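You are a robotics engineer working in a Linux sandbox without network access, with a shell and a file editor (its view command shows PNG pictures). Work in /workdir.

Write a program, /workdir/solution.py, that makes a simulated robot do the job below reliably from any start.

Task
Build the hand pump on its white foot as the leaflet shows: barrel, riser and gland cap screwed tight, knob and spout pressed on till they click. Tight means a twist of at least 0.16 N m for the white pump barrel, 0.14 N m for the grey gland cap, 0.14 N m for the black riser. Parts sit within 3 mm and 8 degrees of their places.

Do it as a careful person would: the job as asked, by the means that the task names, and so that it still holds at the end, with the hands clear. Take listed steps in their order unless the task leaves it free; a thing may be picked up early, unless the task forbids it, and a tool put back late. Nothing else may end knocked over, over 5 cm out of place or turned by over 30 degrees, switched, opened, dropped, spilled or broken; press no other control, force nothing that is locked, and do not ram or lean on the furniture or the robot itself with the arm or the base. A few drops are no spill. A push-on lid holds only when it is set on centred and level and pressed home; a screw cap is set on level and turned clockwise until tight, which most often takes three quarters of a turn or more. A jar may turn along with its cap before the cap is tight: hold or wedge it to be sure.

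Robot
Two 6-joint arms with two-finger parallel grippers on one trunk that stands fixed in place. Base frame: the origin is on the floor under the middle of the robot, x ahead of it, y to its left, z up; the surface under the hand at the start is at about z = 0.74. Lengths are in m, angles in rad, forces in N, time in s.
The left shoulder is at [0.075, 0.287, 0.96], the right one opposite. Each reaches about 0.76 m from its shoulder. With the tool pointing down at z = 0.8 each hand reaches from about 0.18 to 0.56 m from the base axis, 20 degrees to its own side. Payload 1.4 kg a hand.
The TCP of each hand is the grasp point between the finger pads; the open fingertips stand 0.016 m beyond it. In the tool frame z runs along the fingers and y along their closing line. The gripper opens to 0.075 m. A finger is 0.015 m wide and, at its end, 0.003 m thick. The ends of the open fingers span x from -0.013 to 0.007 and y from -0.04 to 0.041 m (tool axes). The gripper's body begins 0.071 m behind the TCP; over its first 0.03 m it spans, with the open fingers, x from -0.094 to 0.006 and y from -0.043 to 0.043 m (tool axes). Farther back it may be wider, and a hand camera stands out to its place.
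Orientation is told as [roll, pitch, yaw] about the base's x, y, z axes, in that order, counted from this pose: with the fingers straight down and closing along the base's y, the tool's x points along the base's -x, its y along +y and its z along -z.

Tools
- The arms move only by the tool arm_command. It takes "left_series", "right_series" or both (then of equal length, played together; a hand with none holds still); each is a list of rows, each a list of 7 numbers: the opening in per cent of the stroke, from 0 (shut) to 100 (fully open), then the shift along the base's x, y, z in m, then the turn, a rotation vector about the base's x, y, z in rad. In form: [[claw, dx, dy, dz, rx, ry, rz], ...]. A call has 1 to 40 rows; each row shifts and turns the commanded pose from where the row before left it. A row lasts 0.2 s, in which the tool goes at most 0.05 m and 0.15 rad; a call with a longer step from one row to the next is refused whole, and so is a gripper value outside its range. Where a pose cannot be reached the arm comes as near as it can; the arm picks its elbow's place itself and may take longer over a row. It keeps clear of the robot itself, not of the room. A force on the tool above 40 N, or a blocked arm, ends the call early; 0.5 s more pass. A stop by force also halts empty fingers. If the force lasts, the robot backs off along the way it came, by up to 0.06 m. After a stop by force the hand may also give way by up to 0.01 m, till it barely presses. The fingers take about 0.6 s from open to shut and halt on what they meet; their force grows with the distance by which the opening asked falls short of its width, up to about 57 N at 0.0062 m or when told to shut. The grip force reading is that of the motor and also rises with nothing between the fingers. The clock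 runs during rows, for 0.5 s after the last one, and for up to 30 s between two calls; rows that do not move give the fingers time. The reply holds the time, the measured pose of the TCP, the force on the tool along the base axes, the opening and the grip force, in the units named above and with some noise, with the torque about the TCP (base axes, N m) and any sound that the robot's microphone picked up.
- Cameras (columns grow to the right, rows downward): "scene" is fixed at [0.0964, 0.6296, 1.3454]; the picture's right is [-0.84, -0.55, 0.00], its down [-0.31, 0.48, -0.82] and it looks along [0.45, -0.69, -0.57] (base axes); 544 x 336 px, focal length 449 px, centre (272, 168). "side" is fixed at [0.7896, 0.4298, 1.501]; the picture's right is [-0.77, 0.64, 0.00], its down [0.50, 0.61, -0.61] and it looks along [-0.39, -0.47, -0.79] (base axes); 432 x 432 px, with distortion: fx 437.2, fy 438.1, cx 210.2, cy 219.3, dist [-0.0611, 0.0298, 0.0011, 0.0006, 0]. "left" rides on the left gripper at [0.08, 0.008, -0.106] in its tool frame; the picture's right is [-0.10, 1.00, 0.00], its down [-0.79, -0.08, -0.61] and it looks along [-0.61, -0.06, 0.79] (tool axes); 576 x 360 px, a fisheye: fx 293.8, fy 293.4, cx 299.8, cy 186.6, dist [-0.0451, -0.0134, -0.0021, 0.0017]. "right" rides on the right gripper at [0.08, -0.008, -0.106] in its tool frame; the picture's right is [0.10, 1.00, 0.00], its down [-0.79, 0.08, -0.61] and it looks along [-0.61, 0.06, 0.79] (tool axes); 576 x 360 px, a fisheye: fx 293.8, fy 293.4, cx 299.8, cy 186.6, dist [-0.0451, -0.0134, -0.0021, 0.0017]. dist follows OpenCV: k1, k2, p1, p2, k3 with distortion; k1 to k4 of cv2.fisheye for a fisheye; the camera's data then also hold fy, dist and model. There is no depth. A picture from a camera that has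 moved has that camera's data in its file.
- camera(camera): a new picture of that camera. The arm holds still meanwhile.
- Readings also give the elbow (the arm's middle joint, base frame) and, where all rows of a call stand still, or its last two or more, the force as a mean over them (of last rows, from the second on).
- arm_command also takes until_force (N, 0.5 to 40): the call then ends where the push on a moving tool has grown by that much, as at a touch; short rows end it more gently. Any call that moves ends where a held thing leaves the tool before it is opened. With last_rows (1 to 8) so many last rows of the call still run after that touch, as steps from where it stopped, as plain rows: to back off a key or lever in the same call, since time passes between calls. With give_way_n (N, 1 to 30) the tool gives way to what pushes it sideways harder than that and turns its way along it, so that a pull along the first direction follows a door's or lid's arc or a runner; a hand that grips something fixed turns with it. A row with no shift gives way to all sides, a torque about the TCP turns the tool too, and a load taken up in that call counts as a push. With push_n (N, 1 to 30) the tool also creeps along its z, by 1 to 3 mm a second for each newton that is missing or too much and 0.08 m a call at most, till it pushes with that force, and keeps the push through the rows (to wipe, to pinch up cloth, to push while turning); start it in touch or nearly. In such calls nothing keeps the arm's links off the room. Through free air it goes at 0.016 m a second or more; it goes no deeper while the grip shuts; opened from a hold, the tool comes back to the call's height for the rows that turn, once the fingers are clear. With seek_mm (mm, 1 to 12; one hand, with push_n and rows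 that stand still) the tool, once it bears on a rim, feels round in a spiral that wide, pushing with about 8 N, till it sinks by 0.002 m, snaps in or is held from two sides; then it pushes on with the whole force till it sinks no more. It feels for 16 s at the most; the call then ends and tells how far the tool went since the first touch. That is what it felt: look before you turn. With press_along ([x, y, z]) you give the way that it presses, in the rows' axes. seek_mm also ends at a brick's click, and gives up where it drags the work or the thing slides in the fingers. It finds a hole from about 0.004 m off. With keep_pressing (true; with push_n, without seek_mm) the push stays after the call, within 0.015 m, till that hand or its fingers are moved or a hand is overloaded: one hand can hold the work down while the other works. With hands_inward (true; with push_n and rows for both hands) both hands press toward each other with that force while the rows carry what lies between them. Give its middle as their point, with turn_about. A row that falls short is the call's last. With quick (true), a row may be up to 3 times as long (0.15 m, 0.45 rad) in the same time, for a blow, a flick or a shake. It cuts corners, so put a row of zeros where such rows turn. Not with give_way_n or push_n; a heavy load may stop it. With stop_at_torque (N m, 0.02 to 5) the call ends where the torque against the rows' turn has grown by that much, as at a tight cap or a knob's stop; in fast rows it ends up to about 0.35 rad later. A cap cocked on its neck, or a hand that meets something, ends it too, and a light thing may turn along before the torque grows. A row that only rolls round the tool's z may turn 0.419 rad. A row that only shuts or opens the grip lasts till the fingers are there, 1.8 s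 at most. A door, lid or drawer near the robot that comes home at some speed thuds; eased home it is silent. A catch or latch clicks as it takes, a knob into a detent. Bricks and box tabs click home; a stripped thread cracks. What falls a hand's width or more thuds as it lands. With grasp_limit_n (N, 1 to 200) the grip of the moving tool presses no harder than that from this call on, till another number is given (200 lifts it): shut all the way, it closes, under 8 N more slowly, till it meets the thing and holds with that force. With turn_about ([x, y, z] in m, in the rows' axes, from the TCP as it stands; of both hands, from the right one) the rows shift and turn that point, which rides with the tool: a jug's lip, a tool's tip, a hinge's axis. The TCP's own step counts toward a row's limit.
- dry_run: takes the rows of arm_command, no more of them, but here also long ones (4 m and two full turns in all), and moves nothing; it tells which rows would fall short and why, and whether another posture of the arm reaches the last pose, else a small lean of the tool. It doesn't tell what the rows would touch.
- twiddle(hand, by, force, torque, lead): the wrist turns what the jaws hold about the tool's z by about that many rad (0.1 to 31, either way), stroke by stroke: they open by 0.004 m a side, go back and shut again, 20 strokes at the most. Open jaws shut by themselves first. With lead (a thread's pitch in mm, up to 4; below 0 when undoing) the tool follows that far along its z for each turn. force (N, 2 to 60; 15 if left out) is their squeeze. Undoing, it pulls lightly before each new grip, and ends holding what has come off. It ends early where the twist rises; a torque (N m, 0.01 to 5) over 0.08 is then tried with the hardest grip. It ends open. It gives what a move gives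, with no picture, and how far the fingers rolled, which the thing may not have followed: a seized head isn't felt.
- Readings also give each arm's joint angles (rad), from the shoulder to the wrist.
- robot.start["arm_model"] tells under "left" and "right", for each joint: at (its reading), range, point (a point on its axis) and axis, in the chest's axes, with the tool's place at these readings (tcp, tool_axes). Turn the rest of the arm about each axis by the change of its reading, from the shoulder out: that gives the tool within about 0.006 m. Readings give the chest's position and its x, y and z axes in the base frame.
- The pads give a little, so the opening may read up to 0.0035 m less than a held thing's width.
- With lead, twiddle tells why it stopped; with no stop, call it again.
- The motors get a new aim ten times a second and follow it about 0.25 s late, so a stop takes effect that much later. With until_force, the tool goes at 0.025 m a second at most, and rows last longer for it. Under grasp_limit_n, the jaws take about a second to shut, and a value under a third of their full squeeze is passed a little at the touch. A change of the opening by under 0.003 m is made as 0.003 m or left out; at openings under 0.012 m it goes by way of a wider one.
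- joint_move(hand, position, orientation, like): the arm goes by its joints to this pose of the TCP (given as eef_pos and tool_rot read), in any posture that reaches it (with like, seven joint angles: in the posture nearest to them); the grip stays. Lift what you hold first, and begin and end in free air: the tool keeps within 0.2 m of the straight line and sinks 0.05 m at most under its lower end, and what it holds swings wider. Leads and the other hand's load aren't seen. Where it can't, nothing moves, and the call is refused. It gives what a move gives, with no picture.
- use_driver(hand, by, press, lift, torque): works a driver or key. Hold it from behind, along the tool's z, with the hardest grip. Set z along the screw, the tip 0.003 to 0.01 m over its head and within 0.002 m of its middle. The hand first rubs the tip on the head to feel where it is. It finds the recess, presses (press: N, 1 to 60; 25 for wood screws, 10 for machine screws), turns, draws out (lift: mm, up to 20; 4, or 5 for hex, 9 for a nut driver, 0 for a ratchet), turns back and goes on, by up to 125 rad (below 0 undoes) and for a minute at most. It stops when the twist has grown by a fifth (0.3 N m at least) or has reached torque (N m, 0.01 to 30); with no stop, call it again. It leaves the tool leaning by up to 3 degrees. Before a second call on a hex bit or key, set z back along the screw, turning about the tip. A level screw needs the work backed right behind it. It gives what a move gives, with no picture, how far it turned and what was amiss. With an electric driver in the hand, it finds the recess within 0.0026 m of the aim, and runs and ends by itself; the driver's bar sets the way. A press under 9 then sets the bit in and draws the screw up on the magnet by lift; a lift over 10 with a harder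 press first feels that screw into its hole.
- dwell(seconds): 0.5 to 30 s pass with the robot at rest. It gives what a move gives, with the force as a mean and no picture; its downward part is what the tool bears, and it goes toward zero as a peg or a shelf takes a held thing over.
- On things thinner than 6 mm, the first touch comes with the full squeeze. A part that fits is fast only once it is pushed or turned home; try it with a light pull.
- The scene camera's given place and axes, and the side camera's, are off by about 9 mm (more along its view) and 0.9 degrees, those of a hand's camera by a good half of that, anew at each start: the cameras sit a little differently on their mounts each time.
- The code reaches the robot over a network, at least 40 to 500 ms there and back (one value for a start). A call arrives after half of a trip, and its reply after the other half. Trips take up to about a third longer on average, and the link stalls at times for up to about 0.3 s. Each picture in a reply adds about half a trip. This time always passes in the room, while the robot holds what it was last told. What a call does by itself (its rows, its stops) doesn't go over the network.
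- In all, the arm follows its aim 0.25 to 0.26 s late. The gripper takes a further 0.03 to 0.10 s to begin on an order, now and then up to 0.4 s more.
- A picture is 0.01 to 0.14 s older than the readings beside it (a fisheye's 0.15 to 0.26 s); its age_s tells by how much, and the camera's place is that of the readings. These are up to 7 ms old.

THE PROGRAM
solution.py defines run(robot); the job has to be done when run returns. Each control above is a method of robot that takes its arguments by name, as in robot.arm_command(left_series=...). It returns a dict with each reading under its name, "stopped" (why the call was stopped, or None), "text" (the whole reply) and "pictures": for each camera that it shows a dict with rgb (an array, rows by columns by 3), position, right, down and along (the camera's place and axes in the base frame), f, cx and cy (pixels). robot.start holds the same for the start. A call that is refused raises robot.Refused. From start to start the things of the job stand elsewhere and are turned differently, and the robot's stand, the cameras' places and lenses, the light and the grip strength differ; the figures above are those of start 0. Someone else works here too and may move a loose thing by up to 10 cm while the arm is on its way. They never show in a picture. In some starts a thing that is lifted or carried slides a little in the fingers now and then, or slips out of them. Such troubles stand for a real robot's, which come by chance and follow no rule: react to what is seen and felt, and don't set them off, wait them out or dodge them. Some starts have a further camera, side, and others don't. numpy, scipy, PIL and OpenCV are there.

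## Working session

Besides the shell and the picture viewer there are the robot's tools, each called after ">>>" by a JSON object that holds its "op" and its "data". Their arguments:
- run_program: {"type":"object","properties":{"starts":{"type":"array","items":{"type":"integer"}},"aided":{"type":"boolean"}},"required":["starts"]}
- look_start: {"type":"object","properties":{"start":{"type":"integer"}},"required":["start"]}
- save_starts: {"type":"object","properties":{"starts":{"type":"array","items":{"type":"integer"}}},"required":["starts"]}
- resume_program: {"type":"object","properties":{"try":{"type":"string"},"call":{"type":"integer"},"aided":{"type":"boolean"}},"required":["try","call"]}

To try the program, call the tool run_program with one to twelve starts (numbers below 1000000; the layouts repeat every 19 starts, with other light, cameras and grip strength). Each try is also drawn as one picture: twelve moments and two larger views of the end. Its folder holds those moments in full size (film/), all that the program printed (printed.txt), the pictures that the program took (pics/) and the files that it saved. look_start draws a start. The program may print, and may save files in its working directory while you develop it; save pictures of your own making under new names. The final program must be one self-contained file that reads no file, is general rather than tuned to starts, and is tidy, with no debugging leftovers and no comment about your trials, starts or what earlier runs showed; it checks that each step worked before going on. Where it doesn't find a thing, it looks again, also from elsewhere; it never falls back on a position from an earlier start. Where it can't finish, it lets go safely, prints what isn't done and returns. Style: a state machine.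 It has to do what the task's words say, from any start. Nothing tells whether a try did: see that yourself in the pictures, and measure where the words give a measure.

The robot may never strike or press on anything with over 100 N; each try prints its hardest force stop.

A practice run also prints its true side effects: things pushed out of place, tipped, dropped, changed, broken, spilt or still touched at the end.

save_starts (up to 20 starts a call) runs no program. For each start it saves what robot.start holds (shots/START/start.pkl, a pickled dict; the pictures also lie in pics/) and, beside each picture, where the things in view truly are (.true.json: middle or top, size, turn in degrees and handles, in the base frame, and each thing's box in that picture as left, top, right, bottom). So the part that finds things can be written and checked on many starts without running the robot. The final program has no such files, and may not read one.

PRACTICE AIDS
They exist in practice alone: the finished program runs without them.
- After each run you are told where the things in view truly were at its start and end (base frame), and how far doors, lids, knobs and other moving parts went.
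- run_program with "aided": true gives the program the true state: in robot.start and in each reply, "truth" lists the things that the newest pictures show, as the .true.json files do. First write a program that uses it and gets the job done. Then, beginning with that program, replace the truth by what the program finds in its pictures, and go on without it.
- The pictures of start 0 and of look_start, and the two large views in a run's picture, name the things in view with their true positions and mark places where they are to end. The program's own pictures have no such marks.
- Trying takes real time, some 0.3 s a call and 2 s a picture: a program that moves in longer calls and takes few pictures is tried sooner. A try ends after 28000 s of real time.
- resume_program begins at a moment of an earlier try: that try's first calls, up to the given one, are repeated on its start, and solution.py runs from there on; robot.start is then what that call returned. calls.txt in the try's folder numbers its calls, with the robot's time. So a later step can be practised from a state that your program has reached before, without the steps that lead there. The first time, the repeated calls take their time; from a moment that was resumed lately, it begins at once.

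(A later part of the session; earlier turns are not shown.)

```bash
cd /workdir; cat src/50_foot.py src/55_colours.py src/60_finding.py
```

```text
# ---------------------------------------------------------------------------- finding the foot

def ramp(value, low, high):
    return np.clip((value - low) / (high - low), 0, 1)


def log_colours(view):
    return np.log(cv2.GaussianBlur(view.rgb.astype(np.float32), (0, 0), 0.7) + 4)


def guess_foot(view):
    """Rough poses of the foot: where the picture, laid out flat, has a white oval on a wooden board."""
    cell = 4 * MM
    x, y = np.meshgrid(np.arange(0.1, 0.95, cell), np.arange(-0.6, 0.6, cell), indexing="ij")
    pixels = view.project(np.stack([x, y, 0 * x + TABLE_Z + 22 * MM], axis=-1))
    seen = (view.usable[view.index(pixels)] & (norm(np.stack([x, y], -1) - view.eye[:2]) < 0.5)).astype(np.float32)
    red, green, blue = np.moveaxis(log_colours(view)[view.index(pixels)], -1, 0)
    light = green - np.percentile(green[seen > 0], 30)
    wood = ramp(red - blue, 0.2, 0.38) * ramp(light, -0.3, 0)
    white = ramp(light, 0.15, 0.4) * (1 - wood)
    u, v = np.mgrid[-34:35, -34:35] * cell
    found = []
    for yaw in np.arange(-90, 90, 10) * DEG:
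        across, along = u * np.cos(yaw) + v * np.sin(yaw), v * np.cos(yaw) - u * np.sin(yaw)
        oval = np.hypot(across, along - np.clip(along, -48 * MM, 48 * MM))
        rim = np.maximum(abs(across) - 55 * MM, abs(along) - 100 * MM)
        score = np.ones_like(seen)
        for area, feature in ((oval < 27 * MM, white), ((oval > 36 * MM) & (rim < -2 * MM), wood),
                              ((rim > 8 * MM) & (rim < 24 * MM), 1 - np.maximum(wood, white))):
            kernel = (area / area.sum()).astype(np.float32)
            score *= (cv2.filter2D((feature * seen).astype(np.float32), -1, kernel)
                      / np.maximum(cv2.filter2D(seen, -1, kernel), 0.8))
        best = np.unravel_index(score.argmax(), score.shape)
        found.append((score[best], yaw, x[best], y[best]))
    score, yaw, x, y = max(found)
    return [frame(rot_z(yaw + flip), (x, y, TABLE_Z)) for flip in (0, np.pi)] if score > 0.25 else []


def hose_blueness(view, foot):
    pixels = view.project(apply(foot, line((34 * MM, 40 * MM, 28 * MM), (52 * MM, 40 * MM, 28 * MM), 6)))
    window = pixels[:, None] + np.mgrid[-3:4, -3:4].reshape(2, -1).T
    red, _, blue = np.moveaxis(log_colours(view)[view.index(window)], -1, 0)
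    return ramp((blue - red).max(axis=1), 0.3, 0.8).mean()


def search_foot(view):
    """The foot's pose by this picture alone, or None where it doesn't show well."""
    fits = [fit_pose(FOOT, [view], pose, spread(0.03, 5 * DEG), (10, 8, 6, 4, 3, 2, 2)) for pose in guess_foot(view)]
    if fits:
        merits = [fit.support + 0.1 * hose_blueness(view, fit.pose) for fit in fits]
        best = fits[int(np.argmax(merits))]
        if best.support > 0.6 and best.count > 100 and abs(merits[0] - merits[1]) > 0.03:
            return best.pose
    return None


def sight_foot(arm, view, foot, blockers):
    """Teaches the arm's model from the foot in a picture, and places the picture by it.
    Returns whether the foot was seen well enough."""
    if view.shows(apply(foot, circle(12) * [0.04, 0.08, 0] + FOOT.middle)).sum() < 3 or norm(foot[:3, 3] - view.eye) > 0.55:
        return False
    doubt = np.sqrt(np.trace(view.doubt_at(foot[:3, 3])[:3, :3])) / norm(foot[:3, 3] - view.eye) * view.focal[0]
    start = foot
    if not arm.model.sights:
        start = search_foot(view)
        if start is None:
            return False
    elif doubt > 3:
        turns = np.arange(-1, 1.01, 1 / min(doubt, 16)) * min(2.2 * doubt, 40) / view.focal[0]
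        rolls = (0, -0.025, 0.025) if doubt > 8 else (0,)
        turns = rot(np.array([(a, b, c) for a in turns for b in turns for c in rolls]) @ view.pose[:3, :3].T)
        others = frame(turns, view.eye - turns @ view.eye) @ foot
        start = others[outline_scores(FOOT, [view], foot, others, blockers).argmax()]
    reaches = (7, 5, 3, 2, 2) if doubt > 3 else (4, 3, 2, 2)
    fit = fit_pose(FOOT, [view], start, np.linalg.inv(9 * view.doubt), reaches, blockers, foot, view.eye)
    if fit.support < 0.55 or fit.count < 50:
        return False
    seen = foot @ inverse(fit.pose) @ view.pose
    noise = 4 * np.linalg.inv(fit.information + spread(0.05, 10 * DEG))
    arm.model.learn(arm.q, arm.trailing, seen, noise)
    camera, covariance = arm.model.expect(arm.q, arm.trailing)
    gain = covariance @ np.linalg.inv(covariance + noise)
    view.pose = nudged(camera, gain @ difference(seen, camera))
    view.doubt = gain @ noise + ArmModel.SCATTER
    return True
# ---------------------------------------------------------------------------- colours and free space

class Palette:
    """Sorts one camera's pixels into colour classes, judged against the white foot and the table."""

    def __init__(self):
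        self.whites, self.tables = [], []

    def learn(self, view, foot, blockers):
        colours = log_colours(view)
        plate = np.vstack([line((x, -25 * MM, 29 * MM), (x, 15 * MM, 29 * MM), 12) for x in (-0.012, 0, 0.012)])
        around = np.vstack([circle(80) * [0.08 + k, 0.125 + k, 0] for k in np.arange(0, 0.08, 0.01)])
        for points, found in ((plate, self.whites), (around, self.tables)):
            placed = apply(foot, points)
            shown = view.shows(placed, blockers)
            if shown.mean() > 0.4:
                red, green, blue = colours[view.index(view.project(placed[shown]))].T
                tints = np.stack([red - green, blue - green], axis=1)[green < np.log(245)]
                if len(tints) > 10:
                    near = norm(tints[:, None] - tints[::3]) < 0.04
                    found.append(tints[near[:, near.sum(axis=0).argmax()]].mean(axis=0))

    def sort(self, view):
        """Gives the view a map for each class, from 0 to 1."""
        table = np.median(self.tables, axis=0)
        white = np.median(self.whites, axis=0) if self.whites else table + [0.13, -0.04]
        gap = max(white[0] - table[0], 0.08)
        red, green, blue = np.moveaxis(log_colours(view) - np.float32([white[0], 0, white[1]]), -1, 0)
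        redder, bluer = red - green + white[0] - table[0], blue - green + white[1] - table[1]
        tinted = (redder < 0.42 * gap) & (redder > -0.16) & (abs(bluer) < 0.11) & view.usable
        weights = tinted / (ndimage.uniform_filter(tinted.astype(np.float32), 5) + 1e-6) < 1.05
        typical = np.median(green[tinted & weights]) if (tinted & weights).sum() > 500 else np.median(green)
        light = green - typical
        bare = tinted & (light > -0.85) & (light < 0.6)
        bare = cv2.morphologyEx(cv2.medianBlur(bare.astype(np.uint8), 3), cv2.MORPH_OPEN, np.ones((4, 4), np.uint8))
        plain = (1 - bare) * ramp(np.hypot(red - green, blue - green), 0.26, 0.16)
        lit = ramp(np.maximum(np.maximum(red, green), blue) - typical, -1.1, -0.7)
        classes = dict(table=bare, green=lit * ramp(green - np.maximum(red + 0.2, blue), 0.1, 0.22),
                       red=lit * ramp(red - np.maximum(green, blue), 0.4, 0.6),
                       blue=lit * ramp(blue - np.maximum(red, green - 0.35), 0.45, 0.6),
                       yellow=lit * ramp(np.minimum(red + 0.2, green) - blue, 0.7, 1.0) * ramp(red - green, 0.3, 0.2),
                       white=plain * ramp(light, 0.0, 0.3), black=ramp(light, -0.45, -0.8) * (1 - bare),
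                       grey=plain * ramp(light, -1.0, -0.6) * ramp(light, 0.75, 0.5), metal=plain * ramp(light, -1.3, -0.7))
        view.classes = {name: (255 * share * view.usable).astype(np.uint8) for name, share in classes.items()}


class Ground:
    """The heights of all that stands about and is no known body, in a grid laid out by the foot.
    Space is free where a camera has seen the bare table through it."""
    CELL, LAYER, TOP = 3 * MM, 6 * MM, 0.24
    CORNER, SIZE = np.array([-0.39, -0.57, 0.0]), (240, 350)
    LEVELS = np.array([0, 6, 12, 18, 24, 30, 42, 54, 72, 96, 120, 150, 192]) * MM

    def __init__(self, foot):
        self.corner = foot @ frame(place=self.CORNER)
        self.cells = apply(self.corner, np.moveaxis(np.indices((*self.SIZE, 1))[..., 0], 0, -1) * self.CELL)
        self.free = np.full(self.SIZE, self.TOP)
        self.suspect, self.covered = np.zeros(self.SIZE, bool), np.zeros(self.SIZE, bool)
        self.heights = self.inside = self.field = None

    def index(self, points):
        spots = np.rint(apply(inverse(self.corner), points)[..., :2] / self.CELL).astype(int)
        return np.clip(spots[..., 0], 0, self.SIZE[0] - 1), np.clip(spots[..., 1], 0, self.SIZE[1] - 1)

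    def carve(self, view):
        bare = (cv2.erode(view.classes["table"], np.ones((3, 3), np.uint8)) > 0) & ~view.silhouette(view.blockers, 4)
        for level in self.LEVELS:
            left = (self.free > level) & (norm(self.cells - view.eye) < 0.48)
            self.free[left] = np.where(bare[view.index(view.project(self.cells[left] + UP * level))], level, self.free[left])

    def explain(self, view, bodies):
        """Notes where the known bodies hide the table, and where something else does."""
        spots, near = view.index(view.project(self.cells)), norm(self.cells - view.eye) < 0.48
        known, usable = view.silhouette(bodies, 4)[spots], (view.usable & ~view.silhouette(view.blockers, 4))[spots]
        self.covered |= near & usable & known
        self.suspect |= near & usable & ~known & (view.classes["table"][spots] == 0)

    def on_table(self):
        """The cells short of the table's front edge and its left end, and those that lie in the
        open air next to these."""
        table = ndimage.binary_opening(self.free == 0, np.ones((5, 5)))
        rows, cols = np.indices(self.SIZE)
        behind = rows - np.percentile(table.argmax(axis=0)[table.any(axis=0)], 25)
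        within = cols[:, ::-1] - np.percentile(table[:, ::-1].argmax(axis=1)[table.any(axis=1)], 25)
        return np.minimum(behind, within) > 7, (behind < 6) | ((within < 4) & (within > -16))

    def update(self):
        """Works out the heights, and the distance to them from each point above the table."""
        inside, air = self.on_table()
        solid = ndimage.binary_opening((self.free > 0) & (self.suspect | ~self.covered) & ~air, np.ones((5, 5)))
        self.heights = np.where(solid, ndimage.median_filter(self.free, 3), 0)
        self.inside = inside & ~solid
        layers = np.arange(0, self.TOP + self.LAYER, self.LAYER)
        self.field = ndimage.distance_transform_edt(layers >= self.heights[..., None] + MM * (self.heights[..., None] > 0),
                                                    sampling=(self.CELL, self.CELL, self.LAYER)).astype(np.float32)

    def distance(self, points):
        layer = np.clip((points[..., 2] - TABLE_Z) / self.LAYER + 0.5, 0, self.field.shape[2] - 1).astype(int)
        return self.field[(*self.index(points), layer)] + np.maximum(points[..., 2] - TABLE_Z - self.TOP, 0)
# ---------------------------------------------------------------------------- finding the parts

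@dataclass
class Sighting:
    """Where a part is, how firmly that is known, and how well the pictures bore it out."""
    pose: np.ndarray
    information: np.ndarray
    merit: float = 0.0
    count: int = 0


def resting(shift, turn):
    """The information about a thing that rests on the table, but may be shifted and turned on it."""
    return spread([shift, shift, 0.3 * MM], [0.4 * DEG, 0.4 * DEG, turn])


def colour_share(part, view, pose, blockers):
    """How much of the part's face has its colours in this view."""
    points, normals = apply(pose, part.skin), part.skin_normals @ pose[:3, :3].T
    points = points[np.sum(normals * unit(view.eye - points), axis=1) > 0.4]
    points = points[::len(points) // 60 + 1]
    spots = view.index(view.project(points[view.shows(points, blockers)]))
    return np.max([view.classes[name][spots] for name in part.colours], axis=0).mean() / 255 if len(spots[0]) else 0.0


def measure(part, views, pose, information, blockers, reaches=(4, 3, 2, 2)):
    """Fits a part in each view by itself, since each camera is a little off, and merges the fits."""
    lever = frame(place=part.shape.middle)
    total, pull, merits, counts = information.copy(), np.zeros(6), [0.0], [0]
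    for view in views:
        doubt = view.doubt_at(apply(pose, part.shape.middle))
        prior = np.linalg.inv(np.linalg.inv(information) + doubt)
        fit = fit_pose(part.shape, [view], pose, prior, reaches, blockers)
        if fit.count >= 12:
            merits.append(fit.support * min(1.0, 0.15 + 1.2 * colour_share(part, view, fit.pose, blockers)))
            counts.append(fit.count)
            if fit.support > 0.4:
                softened = np.linalg.inv(2 * np.eye(6) + fit.information @ doubt)
                total += softened @ fit.information
                pull += softened @ (fit.information + prior) @ difference(fit.pose @ lever, pose @ lever)
    pose = nudged(pose @ lever, np.linalg.solve(total, pull)) @ inverse(lever)
    return Sighting(pose, total, np.dot(merits, counts) / max(sum(counts), 1), sum(counts))


def best_views(views, pose, part, blockers, most):
    """The views that show the most of a part at this pose."""
    points = apply(pose, part.skin[::len(part.skin) // 20])
    worth = np.array([view.shows(points, blockers).mean() ** 2 / norm(points.mean(axis=0) - view.eye) for view in views])
    return [views[i] for i in np.argsort(-worth)[:most] if worth[i] > max(0.35 * worth.max(), 0.3)]


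def colour_matches(part, rest, views, hidden, cells, cluttered):
    """Places where a level cut through the resting part meets its colours, with their scores."""
    step = Ground.CELL
    reach = int((part.shape.bound + 20 * MM) / step)
    window = cells[:2 * reach + 1, :2 * reach + 1] - cells[reach, reach]

    def cut(yaw, z):
        inside = (Body(part.shape, frame(rot_z(yaw)) @ rest).distance(window + UP * z) < MM).astype(np.uint8)
        if part.round and inside.any():
            cv2.fillConvexPoly(inside, cv2.convexHull(np.argwhere(inside.T)), 1)
        return inside > 0

    heights = TABLE_Z + np.arange(5, 45, 2) * MM
    height = np.average(heights, weights=np.array([cut(0, z).mean() for z in heights]) ** 10)
    share, seen = np.zeros(cells.shape[:2], np.float32), np.zeros(cells.shape[:2], np.float32)
    for view, mask in zip(views, hidden):
        points = cells * [1, 1, 0] + UP * height
        spots = view.index(view.project(points))
        weight = (view.usable & ~mask)[spots] * ramp(norm(points - view.eye), 0.6, 0.3)
        share += weight * view.classes[part.colours[0]][spots] / 255
        seen += weight
    share /= seen + 0.1
    on_end = part.round and abs(rest[2, 2]) > 0.99
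    yaws = np.arange(0, 360, 360 if on_end else 12) * DEG
    scores = []
    for yaw in yaws:
        inside = cut(yaw, height)
        away = ndimage.distance_transform_edt(~inside) * step
        near, around = (away > 4 * MM) & (away < 11 * MM), (away > 10 * MM) & (away < 20 * MM)
        scores.append(cv2.filter2D(share, -1, inside / inside.sum() - 0.8 * near / near.sum())
                      - 0.6 * cv2.filter2D(cluttered, -1, around / around.sum()))
    best, turns = np.max(scores, axis=0), yaws[np.argmax(scores, axis=0)]
    peaks = np.argwhere((best == ndimage.maximum_filter(best, 9)) & (best > 0.1))
    return sorted(((best[i, j], frame(rot_z(turns[i, j]), cells[i, j] * [1, 1, 0]) @ rest) for i, j in peaks),
                  key=lambda match: -match[0])[:4]


def align(part, views, pose, bodies):
    """Slides and turns a resting part till its outline matches best, and measures it there."""
    good = best_views(views, pose, part, bodies, 5)
    if not good or min(body.distance(apply(pose, part.skin[::5])).min() for body in bodies) < -10 * MM:
        return Sighting(pose, None)
    middle = apply(pose, part.shape.middle)
    yaws = (0,) if part.round and abs(pose[2, 2]) > 0.99 else np.arange(-16, 17, 4) * DEG
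    shifts = np.mgrid[-9:10:1.5, -9:10:1.5, 0:1].reshape(3, -1).T * MM
    others = np.vstack([shifted(turned_about(pose, middle, rot_z(yaw)), shifts) for yaw in yaws])
    pose = others[outline_scores(part.shape, good, pose, others, bodies).argmax()]
    return measure(part, good, pose, resting(2 * MM, 3 * DEG), bodies)


def search_part(part, views, ground, bodies, near=None):
    """Sightings of a part that rests on the table, anywhere or near a point; the best come first."""
    window = np.s_[:, :]
    if near is not None:
        window = tuple(slice(max(spot - 55, 0), spot + 56) for spot in ground.index(near))
    cells = ground.cells[window]
    cluttered = ((ground.free > 0) & ~ground.on_table()[1])[window]
    for body in bodies:
        cluttered &= body.distance(cells + UP * 10 * MM) > 5 * MM
    hidden = [view.silhouette(bodies + view.blockers, 2) for view in views]
    matches = [match for rest in part.rests
               for match in colour_matches(part, rest, views, hidden, cells, cluttered.astype(np.float32))]
    poses = [pose for score, pose in matches if score > 0.5 * max(score for score, _ in matches)]
    poses += [turned_about(pose, apply(pose, part.shape.middle), rot_z(np.pi)) for pose in poses
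              if part.round and abs(pose[2, 2]) < 0.99]
    return sorted((align(part, views, pose, bodies) for pose in poses), key=lambda sighting: -sighting.merit)
```

```bash
cd /workdir; cat src/70_bench.py
```

```text
# ---------------------------------------------------------------------------- the work place

@dataclass
class Hold:
    """A part in a hand, with its pose in the tool's frame."""
    part: Part
    arm: Arm
    pose: np.ndarray
    width: float


class Bench:
    """What is known of the work place, and the ways to look at it and to move through it."""

    def __init__(self, robot):
        self.arms = {hand: Arm(robot, hand) for hand in HANDS}
        self.palettes = {hand: Palette() for hand in HANDS}
        self.random = np.random.default_rng(1)
        self.foot = self.ground = self.hold = None
        self.loose, self.built = {}, {}
        self.views = []

    def bodies(self, without=None):
        """The foot and the parts on it and on the table."""
        poses = {**{part: sighting.pose for part, sighting in self.loose.items()}, **self.built}
        return [Body(FOOT, self.foot)] + [Body(part.shape, pose) for part, pose in poses.items() if part is not without]

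    # ---- room to move

    def distance(self, points, bodies):
        """How far points are from the bodies and all else but the table, up to 40 mm."""
        if self.ground.field is None:
            nearest = np.minimum(points[..., 2] - TABLE_Z - 0.09, 0.4 * (0.17 - apply(inverse(self.foot), points)[..., 0]))
        else:
            nearest = self.ground.distance(points) - 2 * MM
        nearest = np.minimum(nearest, 40 * MM + LINK_GIRTH)
        for body in bodies:
            near = norm(points - apply(body.pose, body.shape.middle)) < body.shape.bound + 50 * MM
            nearest[near] = np.minimum(nearest[near], body.distance(points[near]))
        return nearest

    def room(self, arm, tools, q, widths, bodies):
        """For poses of an arm: how far it stays from everything but the table, and from the table."""
        points, links = gripper_points(tools, widths), arm.links(q)
        room = np.minimum((self.distance(points, bodies) - SKIN_GIRTH).min(axis=-1),
                          self.distance(links, bodies).min(axis=-1) - 0.6 * LINK_GIRTH)
        return room, (points[..., 2] - TABLE_Z - SKIN_GIRTH / 2).min(axis=-1)

    def apart(self, arm, tools, q):
        """For poses of an arm: how far it stays from the other one."""
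        other = self.arms[OTHER[arm.hand]]
        palm = np.array([(0, 0, -0.02), (-0.05, 0, -0.07), (0, 0, -0.08), (0.08, 0, -0.115)])
        mine = np.concatenate([apply(tools, palm), arm.links(q)], axis=-2)
        others = np.vstack([apply(other.tool, palm), other.links(other.q)])
        return norm(mine[..., None, :] - others).min(axis=(-1, -2)) - 0.125

    def path_room(self, arm, q):
        """How far the arm and what it holds stay from all things, along joint angles q."""
        tools, bodies = arm.model.tool(q), self.bodies()
        rooms = [*self.room(arm, tools, q, max(arm.width, arm.opening), bodies), self.apart(arm, tools, q) + 20 * MM]
        if self.hold and self.hold.arm is arm:
            load = apply(tools @ self.hold.pose, self.hold.part.skin[::7])
            rooms += [self.distance(load, bodies).min(axis=-1), load[..., 2].min(axis=-1) - TABLE_Z]
        return np.min(rooms, axis=0)

    def travel(self, arm, goal):
        """Takes an arm to these joint angles, swinging it up as high as the way needs."""
        lift, options = np.array([0, -1, 0, 0.7, 0, 0]), []
        for first, last in ((0, 0), (0.1, 0.1), (0.2, 0.1), (0.1, 0.2), (0.22, 0.22), (0.35, 0.15), (0.15, 0.35),
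                            (0.35, 0.35), (0.5, 0.5), (0.7, 0.7)):
            corners = [arm.q, *np.clip([arm.q + first * lift, goal + last * lift], JOINT_LOW + 0.05, JOINT_HIGH - 0.05),
                       goal] if first else [arm.q, goal]
            path = np.vstack([np.linspace(a, b, int(abs(b - a).max() / 0.025) + 2) for a, b in zip(corners, corners[1:])])
            room = np.minimum(self.path_room(arm, path), 30 * MM)
            needed = np.min([room[end] - 4 * MM + 0.12 * abs(path - path[end]).max(axis=1) for end in (0, -1)], axis=0)
            options.append(((np.minimum(needed, 28 * MM) - room).max(), len(options), corners, path))
            if options[-1][0] <= 0:
                break
        lack, _, corners, path = min(options)
        if lack > 16 * MM:
            raise Trouble("no free way for the arm")
        rows = [q for a, b in zip(corners, corners[1:]) for q in np.linspace(a, b, int(abs(b - a).max() / 0.13) + 2)[1:]]
        if not arm.run(rows):
            raise Trouble("the arm was stopped on its way")

    def park(self, arm):
        goal = arm.model.joints(tilted_tool((0.28, 0.37 * SIDE[arm.hand], 0.99), 0, 0))[0]
        if abs(goal - arm.q).max() > 0.15:
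            if self.ground:
                self.travel(arm, goal)
            else:
                arm.run([goal])

    def turn_to(self, hand):
        """Gives the table over to one arm."""
        self.park(self.arms[OTHER[hand]])
        return self.arms[hand]

    # ---- looking

    def look(self, arm):
        """Takes a picture, and learns from it what there is to learn about the arm and the table."""
        view = arm.view()
        view.blockers = self.arms[OTHER[arm.hand]].bodies()[-len(GRIPPER_BODY):]
        if self.hold:
            view.blockers.append(Body(self.hold.part.shape, self.hold.arm.tool @ self.hold.pose))
        if self.foot is None:
            pose = search_foot(view)
            if pose is None:
                return view
            self.foot = frame(rot_z(np.arctan2(pose[1, 0], pose[0, 0])), (*pose[:2, 3], TABLE_Z))
            self.ground = Ground(self.foot)
        view.sighted = sight_foot(arm, view, self.foot, self.bodies()[1:])
        if view.sighted and not self.built:
            self.palettes[arm.hand].learn(view, self.foot, self.bodies()[1:])
        if self.ground.field is not None:
            self.take_in(arm, view)
        return view

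    def take_in(self, arm, view):
        self.palettes[arm.hand].sort(view)
        if np.trace(view.doubt[:3, :3]) < (5 * MM) ** 2:
            self.ground.carve(view)
        self.views = self.views[-35:] + [view]

    def viewpoints(self, arm, target, distances, count=2500):
        """Safe poses of an arm, as joint angles and eyes, from which its camera sees the target."""
        draw = lambda low, high: self.random.uniform(low, high, count)
        heading = np.arctan2(*(target - arm_base(arm.hand))[1::-1]) + draw(-1, 1)
        turns = tilted_tool(np.zeros(3), heading, draw(-10, 60) * DEG)[:, :3, :3] @ rot_z(draw(-1.2, 1.2))
        lean = draw(14, 32) * DEG
        sights = unit(np.stack([-np.sin(lean), draw(-0.2, 0.2), np.cos(lean)], axis=1)) * draw(*distances)[:, None]
        tools = frame(turns, target - (turns @ (arm.model.mount[:3, 3] + sights)[..., None])[..., 0])
        q, margin = arm.model.joints(tools)
        tools, q = tools[margin > 0.08][:400], q[margin > 0.08][:400]
        safe = self.path_room(arm, q) > 30 * MM if len(q) else []
        return q[safe], (tools @ arm.model.mount)[safe, :3, 3]

    def look_at(self, target, distances=(0.17, 0.28), steepness=0.85, unlike=(), hands=HANDS):
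        """A picture of a place from as near as may be, from about this steeply above it and from
        another side than the given views; None where no camera gets there."""
        options = []
        for hand in hands:
            arm = self.arms[hand]
            for q, eye in zip(*self.viewpoints(arm, target, distances)):
                way = unit(eye - target)
                novelty = min([angle_between(way, view.eye - target) for view in unlike] + [0.8])
                options.append((2 * abs(way[2] - steepness) + 5 * norm(eye - target) - 1.5 * novelty
                                + 0.15 * abs(q - arm.q).max(), hand, q, eye))
        around = target + circle(5) * 12 * MM + UP * 10 * MM
        bodies = [body for body in self.bodies() if body.distance(target) > 5 * MM]
        options = [(cost + 2 * np.max([body.hides(around, eye, MM) for body in bodies] + [[0] * 5], axis=0).mean(), hand, q)
                   for cost, hand, q, eye in sorted(options, key=lambda option: option[0])[:25]]
        if not options:
            return None
        _, hand, q = min(options, key=lambda option: option[0])
        arm = self.turn_to(hand)
        self.travel(arm, q)
        return self.look(arm)

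    def survey(self):
        """Finds the foot, calibrates both arms on it, and maps the table with the parts on it."""
        for arm in self.arms.values():
            self.park(arm)
        taken = []
        for hand in sorted(HANDS) * 2:
            if not self.arms[hand].model.sights:
                taken += self.survey_with(self.arms[hand])
        if not all(arm.model.sights for arm in self.arms.values()):
            raise Trouble("the white foot wasn't found")
        for arm, view, q, trailing in taken:
            if not view.sighted:
                view.pose, view.doubt = arm.model.expect(q, trailing)
            self.take_in(arm, view)
        for part in (STRAINER, INLET_VALVE, OUTLET_VALVE, KNOB, BARREL, PLUNGER, CAP, RISER, SPOUT):
            self.search(part, self.views)
        for view in self.views:
            self.ground.explain(view, self.bodies())
        self.ground.update()

    def survey_with(self, arm):
        side, taken = SIDE[arm.hand], []

        def look():
            taken.append((arm, self.look(arm), arm.q, arm.trailing))

        self.turn_to(arm.hand)
        for x, y, heading, tilt in ((0.42, 0.28, 0, 15), (0.42, 0.08, -15, 20), (0.44, 0.14, -45, 25)):
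            arm.run([arm.model.joints(tilted_tool((x, y * side, 0.935), heading * side * DEG, tilt * DEG))[0]])
            if not taken:
                arm.find_mount()
            look()
        if not arm.model.sights:
            arm.run([arm.model.joints(tilted_tool((0.28, 0.37 * side, 0.99), 0, 0))[0]])
            return []
        q, _ = self.viewpoints(arm, apply(self.foot, FOOT.middle), (0.2, 0.34))
        slopes = arm.model.camera(q, 0 * q)[1] if len(q) else None
        for _ in range(min(6, len(q))):
            doubts = slopes @ arm.model.doubt @ slopes.transpose(0, 2, 1) + 3 * ArmModel.SCATTER
            best = np.linalg.slogdet(doubts)[1].argmax()
            slopes[best] = 0
            self.travel(arm, q[best])
            look()
        for x, y in ((0.14, 0.04), (0.12, 0.25), (-0.08, 0.25), (-0.13, 0.06)):
            target = apply(self.foot, np.array([x, y * side, 0]))
            q, eyes = self.viewpoints(arm, target, (0.24, 0.34))
            if len(q):
                self.travel(arm, q[unit(eyes - target)[:, 2].argmax()])
                look()
        return taken

    def search(self, part, views, near=None):
        """Looks for a loose part in these views, and notes it if it shows well enough."""
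        sightings = search_part(part, views, self.ground, self.bodies(without=part), near)
        if sightings and sightings[0].merit > 0.38:
            self.loose[part] = sightings[0]
            return True
        return False

    def review(self, view, without=None):
        """Follows loose parts that are no longer where they were."""
        for part, sighting in list(self.loose.items()):
            bodies, points = self.bodies(without=part), apply(sighting.pose, part.skin[::9])
            if part is without or norm(points.mean(axis=0) - view.eye) > 0.33 or view.shows(points, bodies).mean() < 0.7:
                continue
            merit = measure(part, [view], sighting.pose, resting(1.5 * MM, 2 * DEG), bodies).merit
            if merit < 0.3:
                found = search_part(part, [view], self.ground, bodies, points.mean(axis=0))
                if found and found[0].merit > max(0.45, merit + 0.25):
                    self.loose[part] = found[0]
                elif colour_share(part, view, sighting.pose, bodies) < 0.25:
                    del self.loose[part]

    def sight_hold(self, view):
        """Measures how the part sits in the fingers. Returns the support for that."""
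        hold, mount = self.hold, self.hold.arm.model.mount
        local = copy(view)
        local.pose, local.blockers = mount, []
        bodies = [Body(body.shape, mount @ inverse(view.pose) @ body.pose) for body in self.bodies()]
        axis, closing = hold.pose[:3, 2], np.array([0.0, 1.0, 0.0])
        axes = np.stack([np.cross(closing, axis), closing, axis], axis=1)
        pivot = hold.pose[:3, 3] + axis * ((UP * 6 * MM - hold.pose[:3, 3]) @ axis)
        prior = spread([1.2 * MM, 0.5 * MM, 1.2 * MM], [0.8 * DEG, 2 * DEG, 3 * DEG], axes)
        fit = fit_pose(hold.part.shape, [local], hold.pose, prior, (5, 3, 2, 2), bodies, pivot=pivot)
        shifts = np.mgrid[-6:7:1.5, 0:1, -15:16:1.5].reshape(3, -1).T * MM @ axes.T
        others = np.vstack([shifted(turned_about(hold.pose, pivot, rot_y(turn)), shifts) for turn in np.arange(-24, 25, 3) * DEG])
        slid = others[outline_scores(hold.part.shape, [local], hold.pose, others, bodies).argmax()]
        rival = fit_pose(hold.part.shape, [local], slid, prior, (5, 3, 2, 2), bodies, pivot=pivot)
        fit = rival if rival.support > fit.support + 0.08 and rival.count > 0.6 * fit.count else fit
        if fit.support > 0.35:
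            hold.pose = fit.pose
        return fit.support

    def lowest_hold(self, seat, opening):
        """The height above its seat to which the hand can take the part and still open."""
        hold = self.hold
        heights = hold.part.perch + np.arange(0.5, 7.6) * MM
        tools = shifted(seat, heights[:, None] * UP) @ inverse(hold.pose)
        q = hold.arm.model.joints(tools)[0]
        room = np.min([self.room(hold.arm, tools, q, width, self.bodies())[0] for width in (hold.width, opening)], axis=0)
        return heights[np.argmax(room >= min(MM, room.max()))]

    def sight_opening(self, view, host):
        """How far to the side of its place the top of a built part shows in this view."""
        if host is None:
            return np.zeros(3)
        pose, top = self.built[host], UP * host.skin[:, 2].max()
        play = spread(0.3 * MM, (2 if host is PLUNGER else 0.2) * DEG)
        prior = np.linalg.inv(np.linalg.inv(play) + view.doubt_at(pose[:3, 3]))
        fit = fit_pose(host.shape, [view], pose, prior, (6, 4, 3, 2, 2), self.bodies(without=host), pivot=pose[:3, 3])
        seen = fit.pose if fit.support > 0.4 else pose
        return (apply(seen, top) - apply(self.foot, host.seat)) * [1, 1, 0]

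    def sight_built(self, part, views):
        """Measures a part on its seat, or caught above it."""
        pose, bodies = frame(self.built[part][:3, :3], apply(self.foot, part.seat)), self.bodies(without=part)
        prior = spread([0.7 * MM, 0.7 * MM, 2 * MM], [1.5 * DEG, 1.5 * DEG, 8 * DEG])
        found = [measure(part, views, shifted(pose, UP * height), prior, bodies, (5, 3, 2, 2))
                 for height in np.arange(-4 * MM, part.entry + 2 * MM, 4 * MM)]
        return max(found, key=lambda sighting: sighting.merit * min(1, sighting.count / found[1].count if found[1].count else 1) ** 0.5)
```

```bash
cd /workdir; cat src/75_planning.py
```

```text
# ---------------------------------------------------------------------------- planning grasps

SPINS = np.arange(24) * 15 * DEG
FINGER_GAP = 5.5 * MM
STANDOFF = 60 * MM


def strain(value, bad, good):
    """A cost that grows from 0 to 1 as a value sinks from good to bad, and is endless beyond."""
    return np.where(value > bad, ramp(value, good, bad) ** 2, np.inf)


def ways_out(tools):
    """The two directions in which a hand may leave a grasp: backward, or mainly upward."""
    return np.stack([-tools[..., :3, 2], unit(UP - 0.3 * tools[..., :3, 2])])


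class Grasps:
    """The ways to hold a part across its axis, as poses of the tool in the part's frame.

    A row holds one kind of grasp at each spin about that axis, if the part is round; spins of
    one kind are the same to the part, so it may be taken at one and left at another. The first
    row is kept for the grasp that a hand has at present."""
    PAD_POINTS = np.array([(0, 0), (0, 6), (0, 10), (0, 12.5), (3, 12), (-3, 12)]) * MM

    def __init__(self, part):
        self.part, kinds = part, []
        for low, high, radius in part.bands:
            band = line(UP * low, UP * high, 40)
            heights = np.linspace(low + 3 * MM, high - 2 * MM, int((high - low) / (13 * MM)) + 2)
            for height, tilt, (x, z) in product(heights, np.arange(-180, 180, 10) * DEG, self.PAD_POINTS):
                tool = tilted_tool(UP * height, 0, tilt) @ frame(place=(-x, 0, -z))
                across, _, along = apply(inverse(tool), band).T
                contact = (high - low) * np.mean((abs(across) < 6 * MM) & (abs(along - 2 * MM) < 13 * MM))
                if contact > 4.5 * MM and (z < 8 * MM or radius < 16 * MM or high - low < 20 * MM):
                    cost = (1.5 * ramp(contact, 13 * MM, 4.5 * MM) ** 2 + 0.6 * ramp(z, 6 * MM, 13 * MM)
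                            + 5 * abs(height - part.shape.middle[2]))
                    kinds += [(frame(rot_z(spin)) @ tool, 2 * radius, cost) for spin in (SPINS[:1] if part.round else SPINS)]
        tools, widths, costs = (np.array(x) for x in zip(*kinds))
        openings = np.minimum(widths + 2 * FINGER_GAP, Arm.STROKE)
        fits = self.gap(tools, widths, slack=2.5 * MM) > -1.2 * MM
        rows = np.append(0, np.flatnonzero(fits))
        self.spins = frame(rot_z(SPINS if part.round else SPINS[:1]))
        self.tools, self.widths, self.openings = self.spins @ tools[rows, None], widths[rows], openings[rows]
        self.costs = np.append(np.inf, costs[fits])
        self.above = {}

    def adopt(self, hold):
        self.tools[0], self.widths[0] = self.spins @ inverse(hold.pose), hold.width + MM
        self.openings[0] = min(self.widths[0] + 2 * FINGER_GAP, Arm.STROKE)
        self.above = {}

    def gap(self, tools, widths, slack=0.0):
        """How far the gripper stays from the part itself."""
        girth = np.where(SKIN_OPENS.any(axis=1), SKIN_GIRTH / 2 - slack * (SKIN_GIRTH > 0), SKIN_GIRTH)
        return (self.part.shape.distance(gripper_points(tools, widths)) - girth).min(axis=-1)

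    def above_table(self, pose):
        """Which grasps stay above the table with the part at this pose."""
        key = tuple(np.round(pose[2], 4))
        if key not in self.above:
            ups = np.einsum("i,ksij->ksj", pose[2], self.tools)
            heights = (ups[..., :3] @ (SKIN + SKIN_OPENS * self.openings[:, None, None]).transpose(0, 2, 1)
                       - SKIN_GIRTH / 2).min(axis=-1)
            self.above[key] = heights + ups[..., 3] > TABLE_Z + np.where(np.isinf(self.costs), -2 * MM, 0.8 * MM)[:, None]
        return self.above[key]


@dataclass
class Reach:
    """How a hand gets round a part: the tool's pose, the way out, the opening, the part's width."""
    arm: Arm
    tool: np.ndarray
    way: np.ndarray
    opening: float
    width: float

    def outside(self, share=1.0):
        return shifted(self.tool, share * STANDOFF * self.way)


class Stand:
    """A pose at which a part is taken or left, with the cost of each kind of grasp there.
    The costs go by the arms' reach alone until the stand is checked for room."""

    def __init__(self, bench, grasps, pose, cost=0.0, seat=False):
        self.bench, self.grasps, self.pose, self.cost, self.seat = bench, grasps, pose, cost, seat
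        self.checked = False
        self.costs = np.array([self.spin_costs(hand)[0].min(axis=1) for hand in HANDS])

    def check(self):
        self.checked = True
        self.costs = np.array([self.spin_costs(hand)[0].min(axis=1) for hand in HANDS])

    def spin_costs(self, hand, kinds=None):
        """The cost of each grasp, and the better way out of it."""
        grasps, part, arm = self.grasps, self.grasps.part, self.bench.arms[hand]
        costs, ways = np.full(grasps.tools.shape[:2], np.inf), np.zeros(grasps.tools.shape[:2], int)
        allowed = grasps.above_table(self.pose).copy()
        if kinds is not None:
            allowed[~np.isin(np.arange(len(allowed)), kinds)] = False
        if not allowed.any():
            return costs, ways
        tools = self.pose @ grasps.tools[allowed]
        q, margin = arm.model.joints(tools)
        if self.seat:
            margin = np.minimum(margin, arm.model.joints(shifted(tools, UP * (part.entry + 20 * MM)))[1])
        costs[allowed] = 5 * strain(margin, 0.06, 0.28) + 0.12 * ((q[:, 4] - np.pi / 2) ** 2 + q[:, 5] ** 2)
        if self.checked and np.isfinite(costs).any():
            kept = np.isfinite(costs)
            extra, ways[kept] = self.room_costs(arm, np.nonzero(kept)[0], self.pose @ grasps.tools[kept])
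            costs[kept] += extra
        return costs, ways

    def room_costs(self, arm, kinds, tools):
        bench, grasps, part = self.bench, self.grasps, self.grasps.part
        bodies, openings = bench.bodies(without=part), grasps.openings[kinds]
        q = arm.model.joints(tools)[0]
        room, above = bench.room(arm, tools, q, openings, bodies)
        if self.seat:
            room = np.minimum(room, bench.room(arm, tools, q, grasps.widths[kinds], bodies)[0])
        lenient = np.where(kinds == 0, 2 * MM, 0)
        costs = 3 * strain(room + lenient, 0.5 * MM, 7 * MM) + ramp(above, 5 * MM, 0.5 * MM) ** 2
        options = np.full((2, len(tools)), np.inf)
        for option, way in zip(options, ways_out(tools)):
            live = np.isfinite(costs)
            option[live] = 0
            for share, least in ((1, 9 * MM), (0.6, 3 * MM), (0.25, 0.5 * MM)):
                if live.any():
                    backed = shifted(tools[live], way[live] * share * STANDOFF)
                    q, margin = arm.model.joints(backed)
                    room = np.minimum(bench.room(arm, backed, q, openings[live], bodies)[0],
                                      grasps.gap(inverse(self.pose) @ backed, openings[live]) + least - MM)
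                    option[live] = np.maximum(option[live], strain(room + lenient[live], least, least + 5 * MM)
                                              + strain(margin, 0.05, 0.12))
                    live = np.isfinite(option)
        return costs + options.min(axis=0), (options + [[0], [0.05]]).argmin(axis=0)

    def grasp(self, hand, kind):
        """The reach for the best spin of this kind of grasp; None if there is none."""
        self.checked = True
        costs, ways = self.spin_costs(hand, [kind])
        spin = costs[kind].argmin()
        return self.reach(hand, kind, spin, ways[kind, spin]) if np.isfinite(costs[kind, spin]) else None

    def reach(self, hand, kind, spin, way, turns=(0,)):
        """The fingers open as wide as is of use, and as the room allows through these turns."""
        bench, grasps, arm = self.bench, self.grasps, self.bench.arms[hand]
        tool = self.pose @ grasps.tools[kind, spin]
        way = ways_out(tool)[way]
        tools = np.array([shifted(tool, share * STANDOFF * way) for share in (0.25, 0.5, 1)]
                         + [turned_about(tool, self.pose[:3, 3], rot_z(turn)) for turn in turns])
        openings = np.minimum(grasps.openings[kind] + np.arange(0, 13, 3) * MM, Arm.STROKE)
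        q, bodies = arm.model.joints(tools)[0], bench.bodies(without=grasps.part)
        rooms = np.array([np.min(bench.room(arm, tools, q, opening, bodies), axis=1) for opening in openings])
        roomy = (rooms >= np.minimum(rooms[0] - 0.3 * MM, (openings[:, None] - grasps.widths[kind]) / 2)).all(axis=1)
        return Reach(arm, tool, way, openings[roomy].max(), grasps.widths[kind])


@dataclass
class Leg:
    """One carry: the hand, its kind of grasp, and where it leaves the part."""
    hand: str
    kind: int
    goal: Stand


def seat_pose(bench, part, yaw=np.pi):
    return bench.foot @ frame(rot_z(yaw), part.seat)


def seat_stands(bench, grasps):
    """Loose parts may be let go a little above their seat; the spout may go in turned aside."""
    part = grasps.part
    raised = UP * {"loose": min(0.45 * part.entry, 7 * MM), "screw": part.perch - MM, "click": 0}[part.joint]
    stands = []
    for turn in (0,) if part.round else np.arange(-120, 121, 15) * DEG:
        pose = shifted(seat_pose(bench, part, np.pi + turn), raised)
        if part.round or bench.distance(apply(pose, part.shape.path), bench.bodies(without=part)).min() > 14 * MM:
            stands.append(Stand(bench, grasps, pose, 0.5 * abs(turn) + 0.5 * (turn != 0), seat=True))
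    return stands


def relay_stands(bench, grasps):
    """Poses on free patches of the table where a part may wait for a new grasp."""
    part, ground, bodies = grasps.part, bench.ground, bench.bodies(without=grasps.part)
    inside = ndimage.distance_transform_edt(ground.inside)[::4, ::4] * ground.CELL
    cells = ground.cells[::4, ::4]
    room = np.minimum(inside + 10 * MM, 0.075)
    for body in bodies:
        room = np.minimum(room, norm(cells[..., None, :2] - apply(body.pose, np.vstack(body.shape.lumps))[:, :2]).min(axis=-1))
    room[bodies[0].distance(cells) < 0] = 0
    reach = np.sort([norm(cells - arm_base(hand) * [1, 1, 0] - UP * TABLE_Z) for hand in HANDS], axis=0)
    worth = np.where((room > part.shape.radius + 12 * MM) & (reach[0] < 0.6), room - 0.15 * reach[0] - 0.05 * reach[1], -1)
    stands = []
    for _ in range(12):
        spot = np.unravel_index(worth.argmax(), worth.shape)
        if worth[spot] == -1:
            break
        worth[norm(cells - cells[spot]) < 65 * MM] = -1
        for rest in part.rests:
            skin = apply(rest, part.skin)
            footing = np.ptp(skin[skin[:, 2] < skin[:, 2].min() + 0.8 * MM, :2], axis=0).max()
            on_end = part.round and abs(rest[2, 2]) > 0.99
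            for yaw in (0,) if on_end else SPINS[::2]:
                pose = frame(rot_z(yaw), cells[spot] * [1, 1, 0]) @ rest
                points = apply(pose, part.skin[::5])
                room_left = bench.distance(points, bodies).min()
                if room_left > 10 * MM and ground.inside[ground.index(points)].all():
                    cost = 3 * ramp(footing, 12 * MM, 4 * MM) + 0.5 * (not on_end) + ramp(room_left, 30 * MM, 10 * MM)
                    stands.append(Stand(bench, grasps, pose, cost))
    return stands


def cheapest_route(taken, relays, seats, kind_costs):
    """The legs by way of up to three relays to a seat, and their cost, given the cost for each hand
    to take the part by each kind of grasp."""
    stands = relays + seats
    costs, extras = np.array([stand.costs for stand in stands]), np.array([stand.cost for stand in stands])
    origins, rounds, best = None, [], (np.inf, 0, 0)
    for count in range(4 if relays else 1):
        totals = (costs + taken).reshape(len(stands), -1)
        values = totals.min(axis=1) + extras
        rounds.append((totals.argmin(axis=1), origins))
        last = len(relays) + values[len(relays):].argmin()
        best = min(best, (values[last], count, last))
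        if relays:
            onward = costs[:len(relays)] + values[:len(relays), None, None]
            taken, origins = onward.min(axis=0) + kind_costs + 2.5, onward.argmin(axis=0).ravel()
    value, count, index = best
    legs = []
    for choices, origins in rounds[count::-1] if np.isfinite(value) else []:
        side, kind = divmod(choices[index], len(kind_costs))
        legs.insert(0, Leg(HANDS[side], kind, stands[index]))
        index = None if origins is None else origins[choices[index]]
    return legs, value


def plan_route(bench, grasps, taken):
    """The legs that take a part to its seat; it waits on the table only where that pays."""
    seats, relays = seat_stands(bench, grasps), []
    while seats:
        legs, value = cheapest_route(taken, relays, seats, grasps.costs)
        unchecked = [leg.goal for leg in legs if not leg.goal.checked]
        for stand in unchecked:
            stand.check()
        if not unchecked:
            if not relays and value > 3.5:
                relays = relay_stands(bench, grasps)
                if relays:
                    continue
            return legs, value
    return [], np.inf


def plan_stroke(bench, grasps, pose, angle):
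    """The best reach to turn a seated part through as much of an angle as may be, and the turns
    that it allows."""
    turns = np.linspace(0, angle, int(abs(angle) / SPINS[1] - 1e-6) + 2)
    stands = [Stand(bench, grasps, pose @ frame(rot_z(turn))) for turn in (turns[:1] if grasps.part.round else turns)]
    leans, options = angle_between(grasps.tools[:, 0, :3, 2], -UP), []
    for stand in stands:
        stand.checked = True
    for hand in HANDS:
        worst, ways = first, _ = stands[0].spin_costs(hand)
        for count in range(1, len(turns)):
            worst = np.maximum(worst, np.roll(first, count, axis=1) if grasps.part.round
                               else stands[count].spin_costs(hand, np.flatnonzero(np.isfinite(worst)))[0])
            totals = worst + (grasps.costs + 0.5 * leans)[:, None] + 8 / count
            kind, spin = np.unravel_index(totals.argmin(), totals.shape)
            options.append((totals[kind, spin], count, hand, kind, spin, ways[kind, spin]))
    cost, count, *choice = min(options)
    if np.isinf(cost):
        raise Trouble("no hand can turn it")
    return stands[0].reach(*choice, turns[:count + 1]), turns[:count + 1]
```

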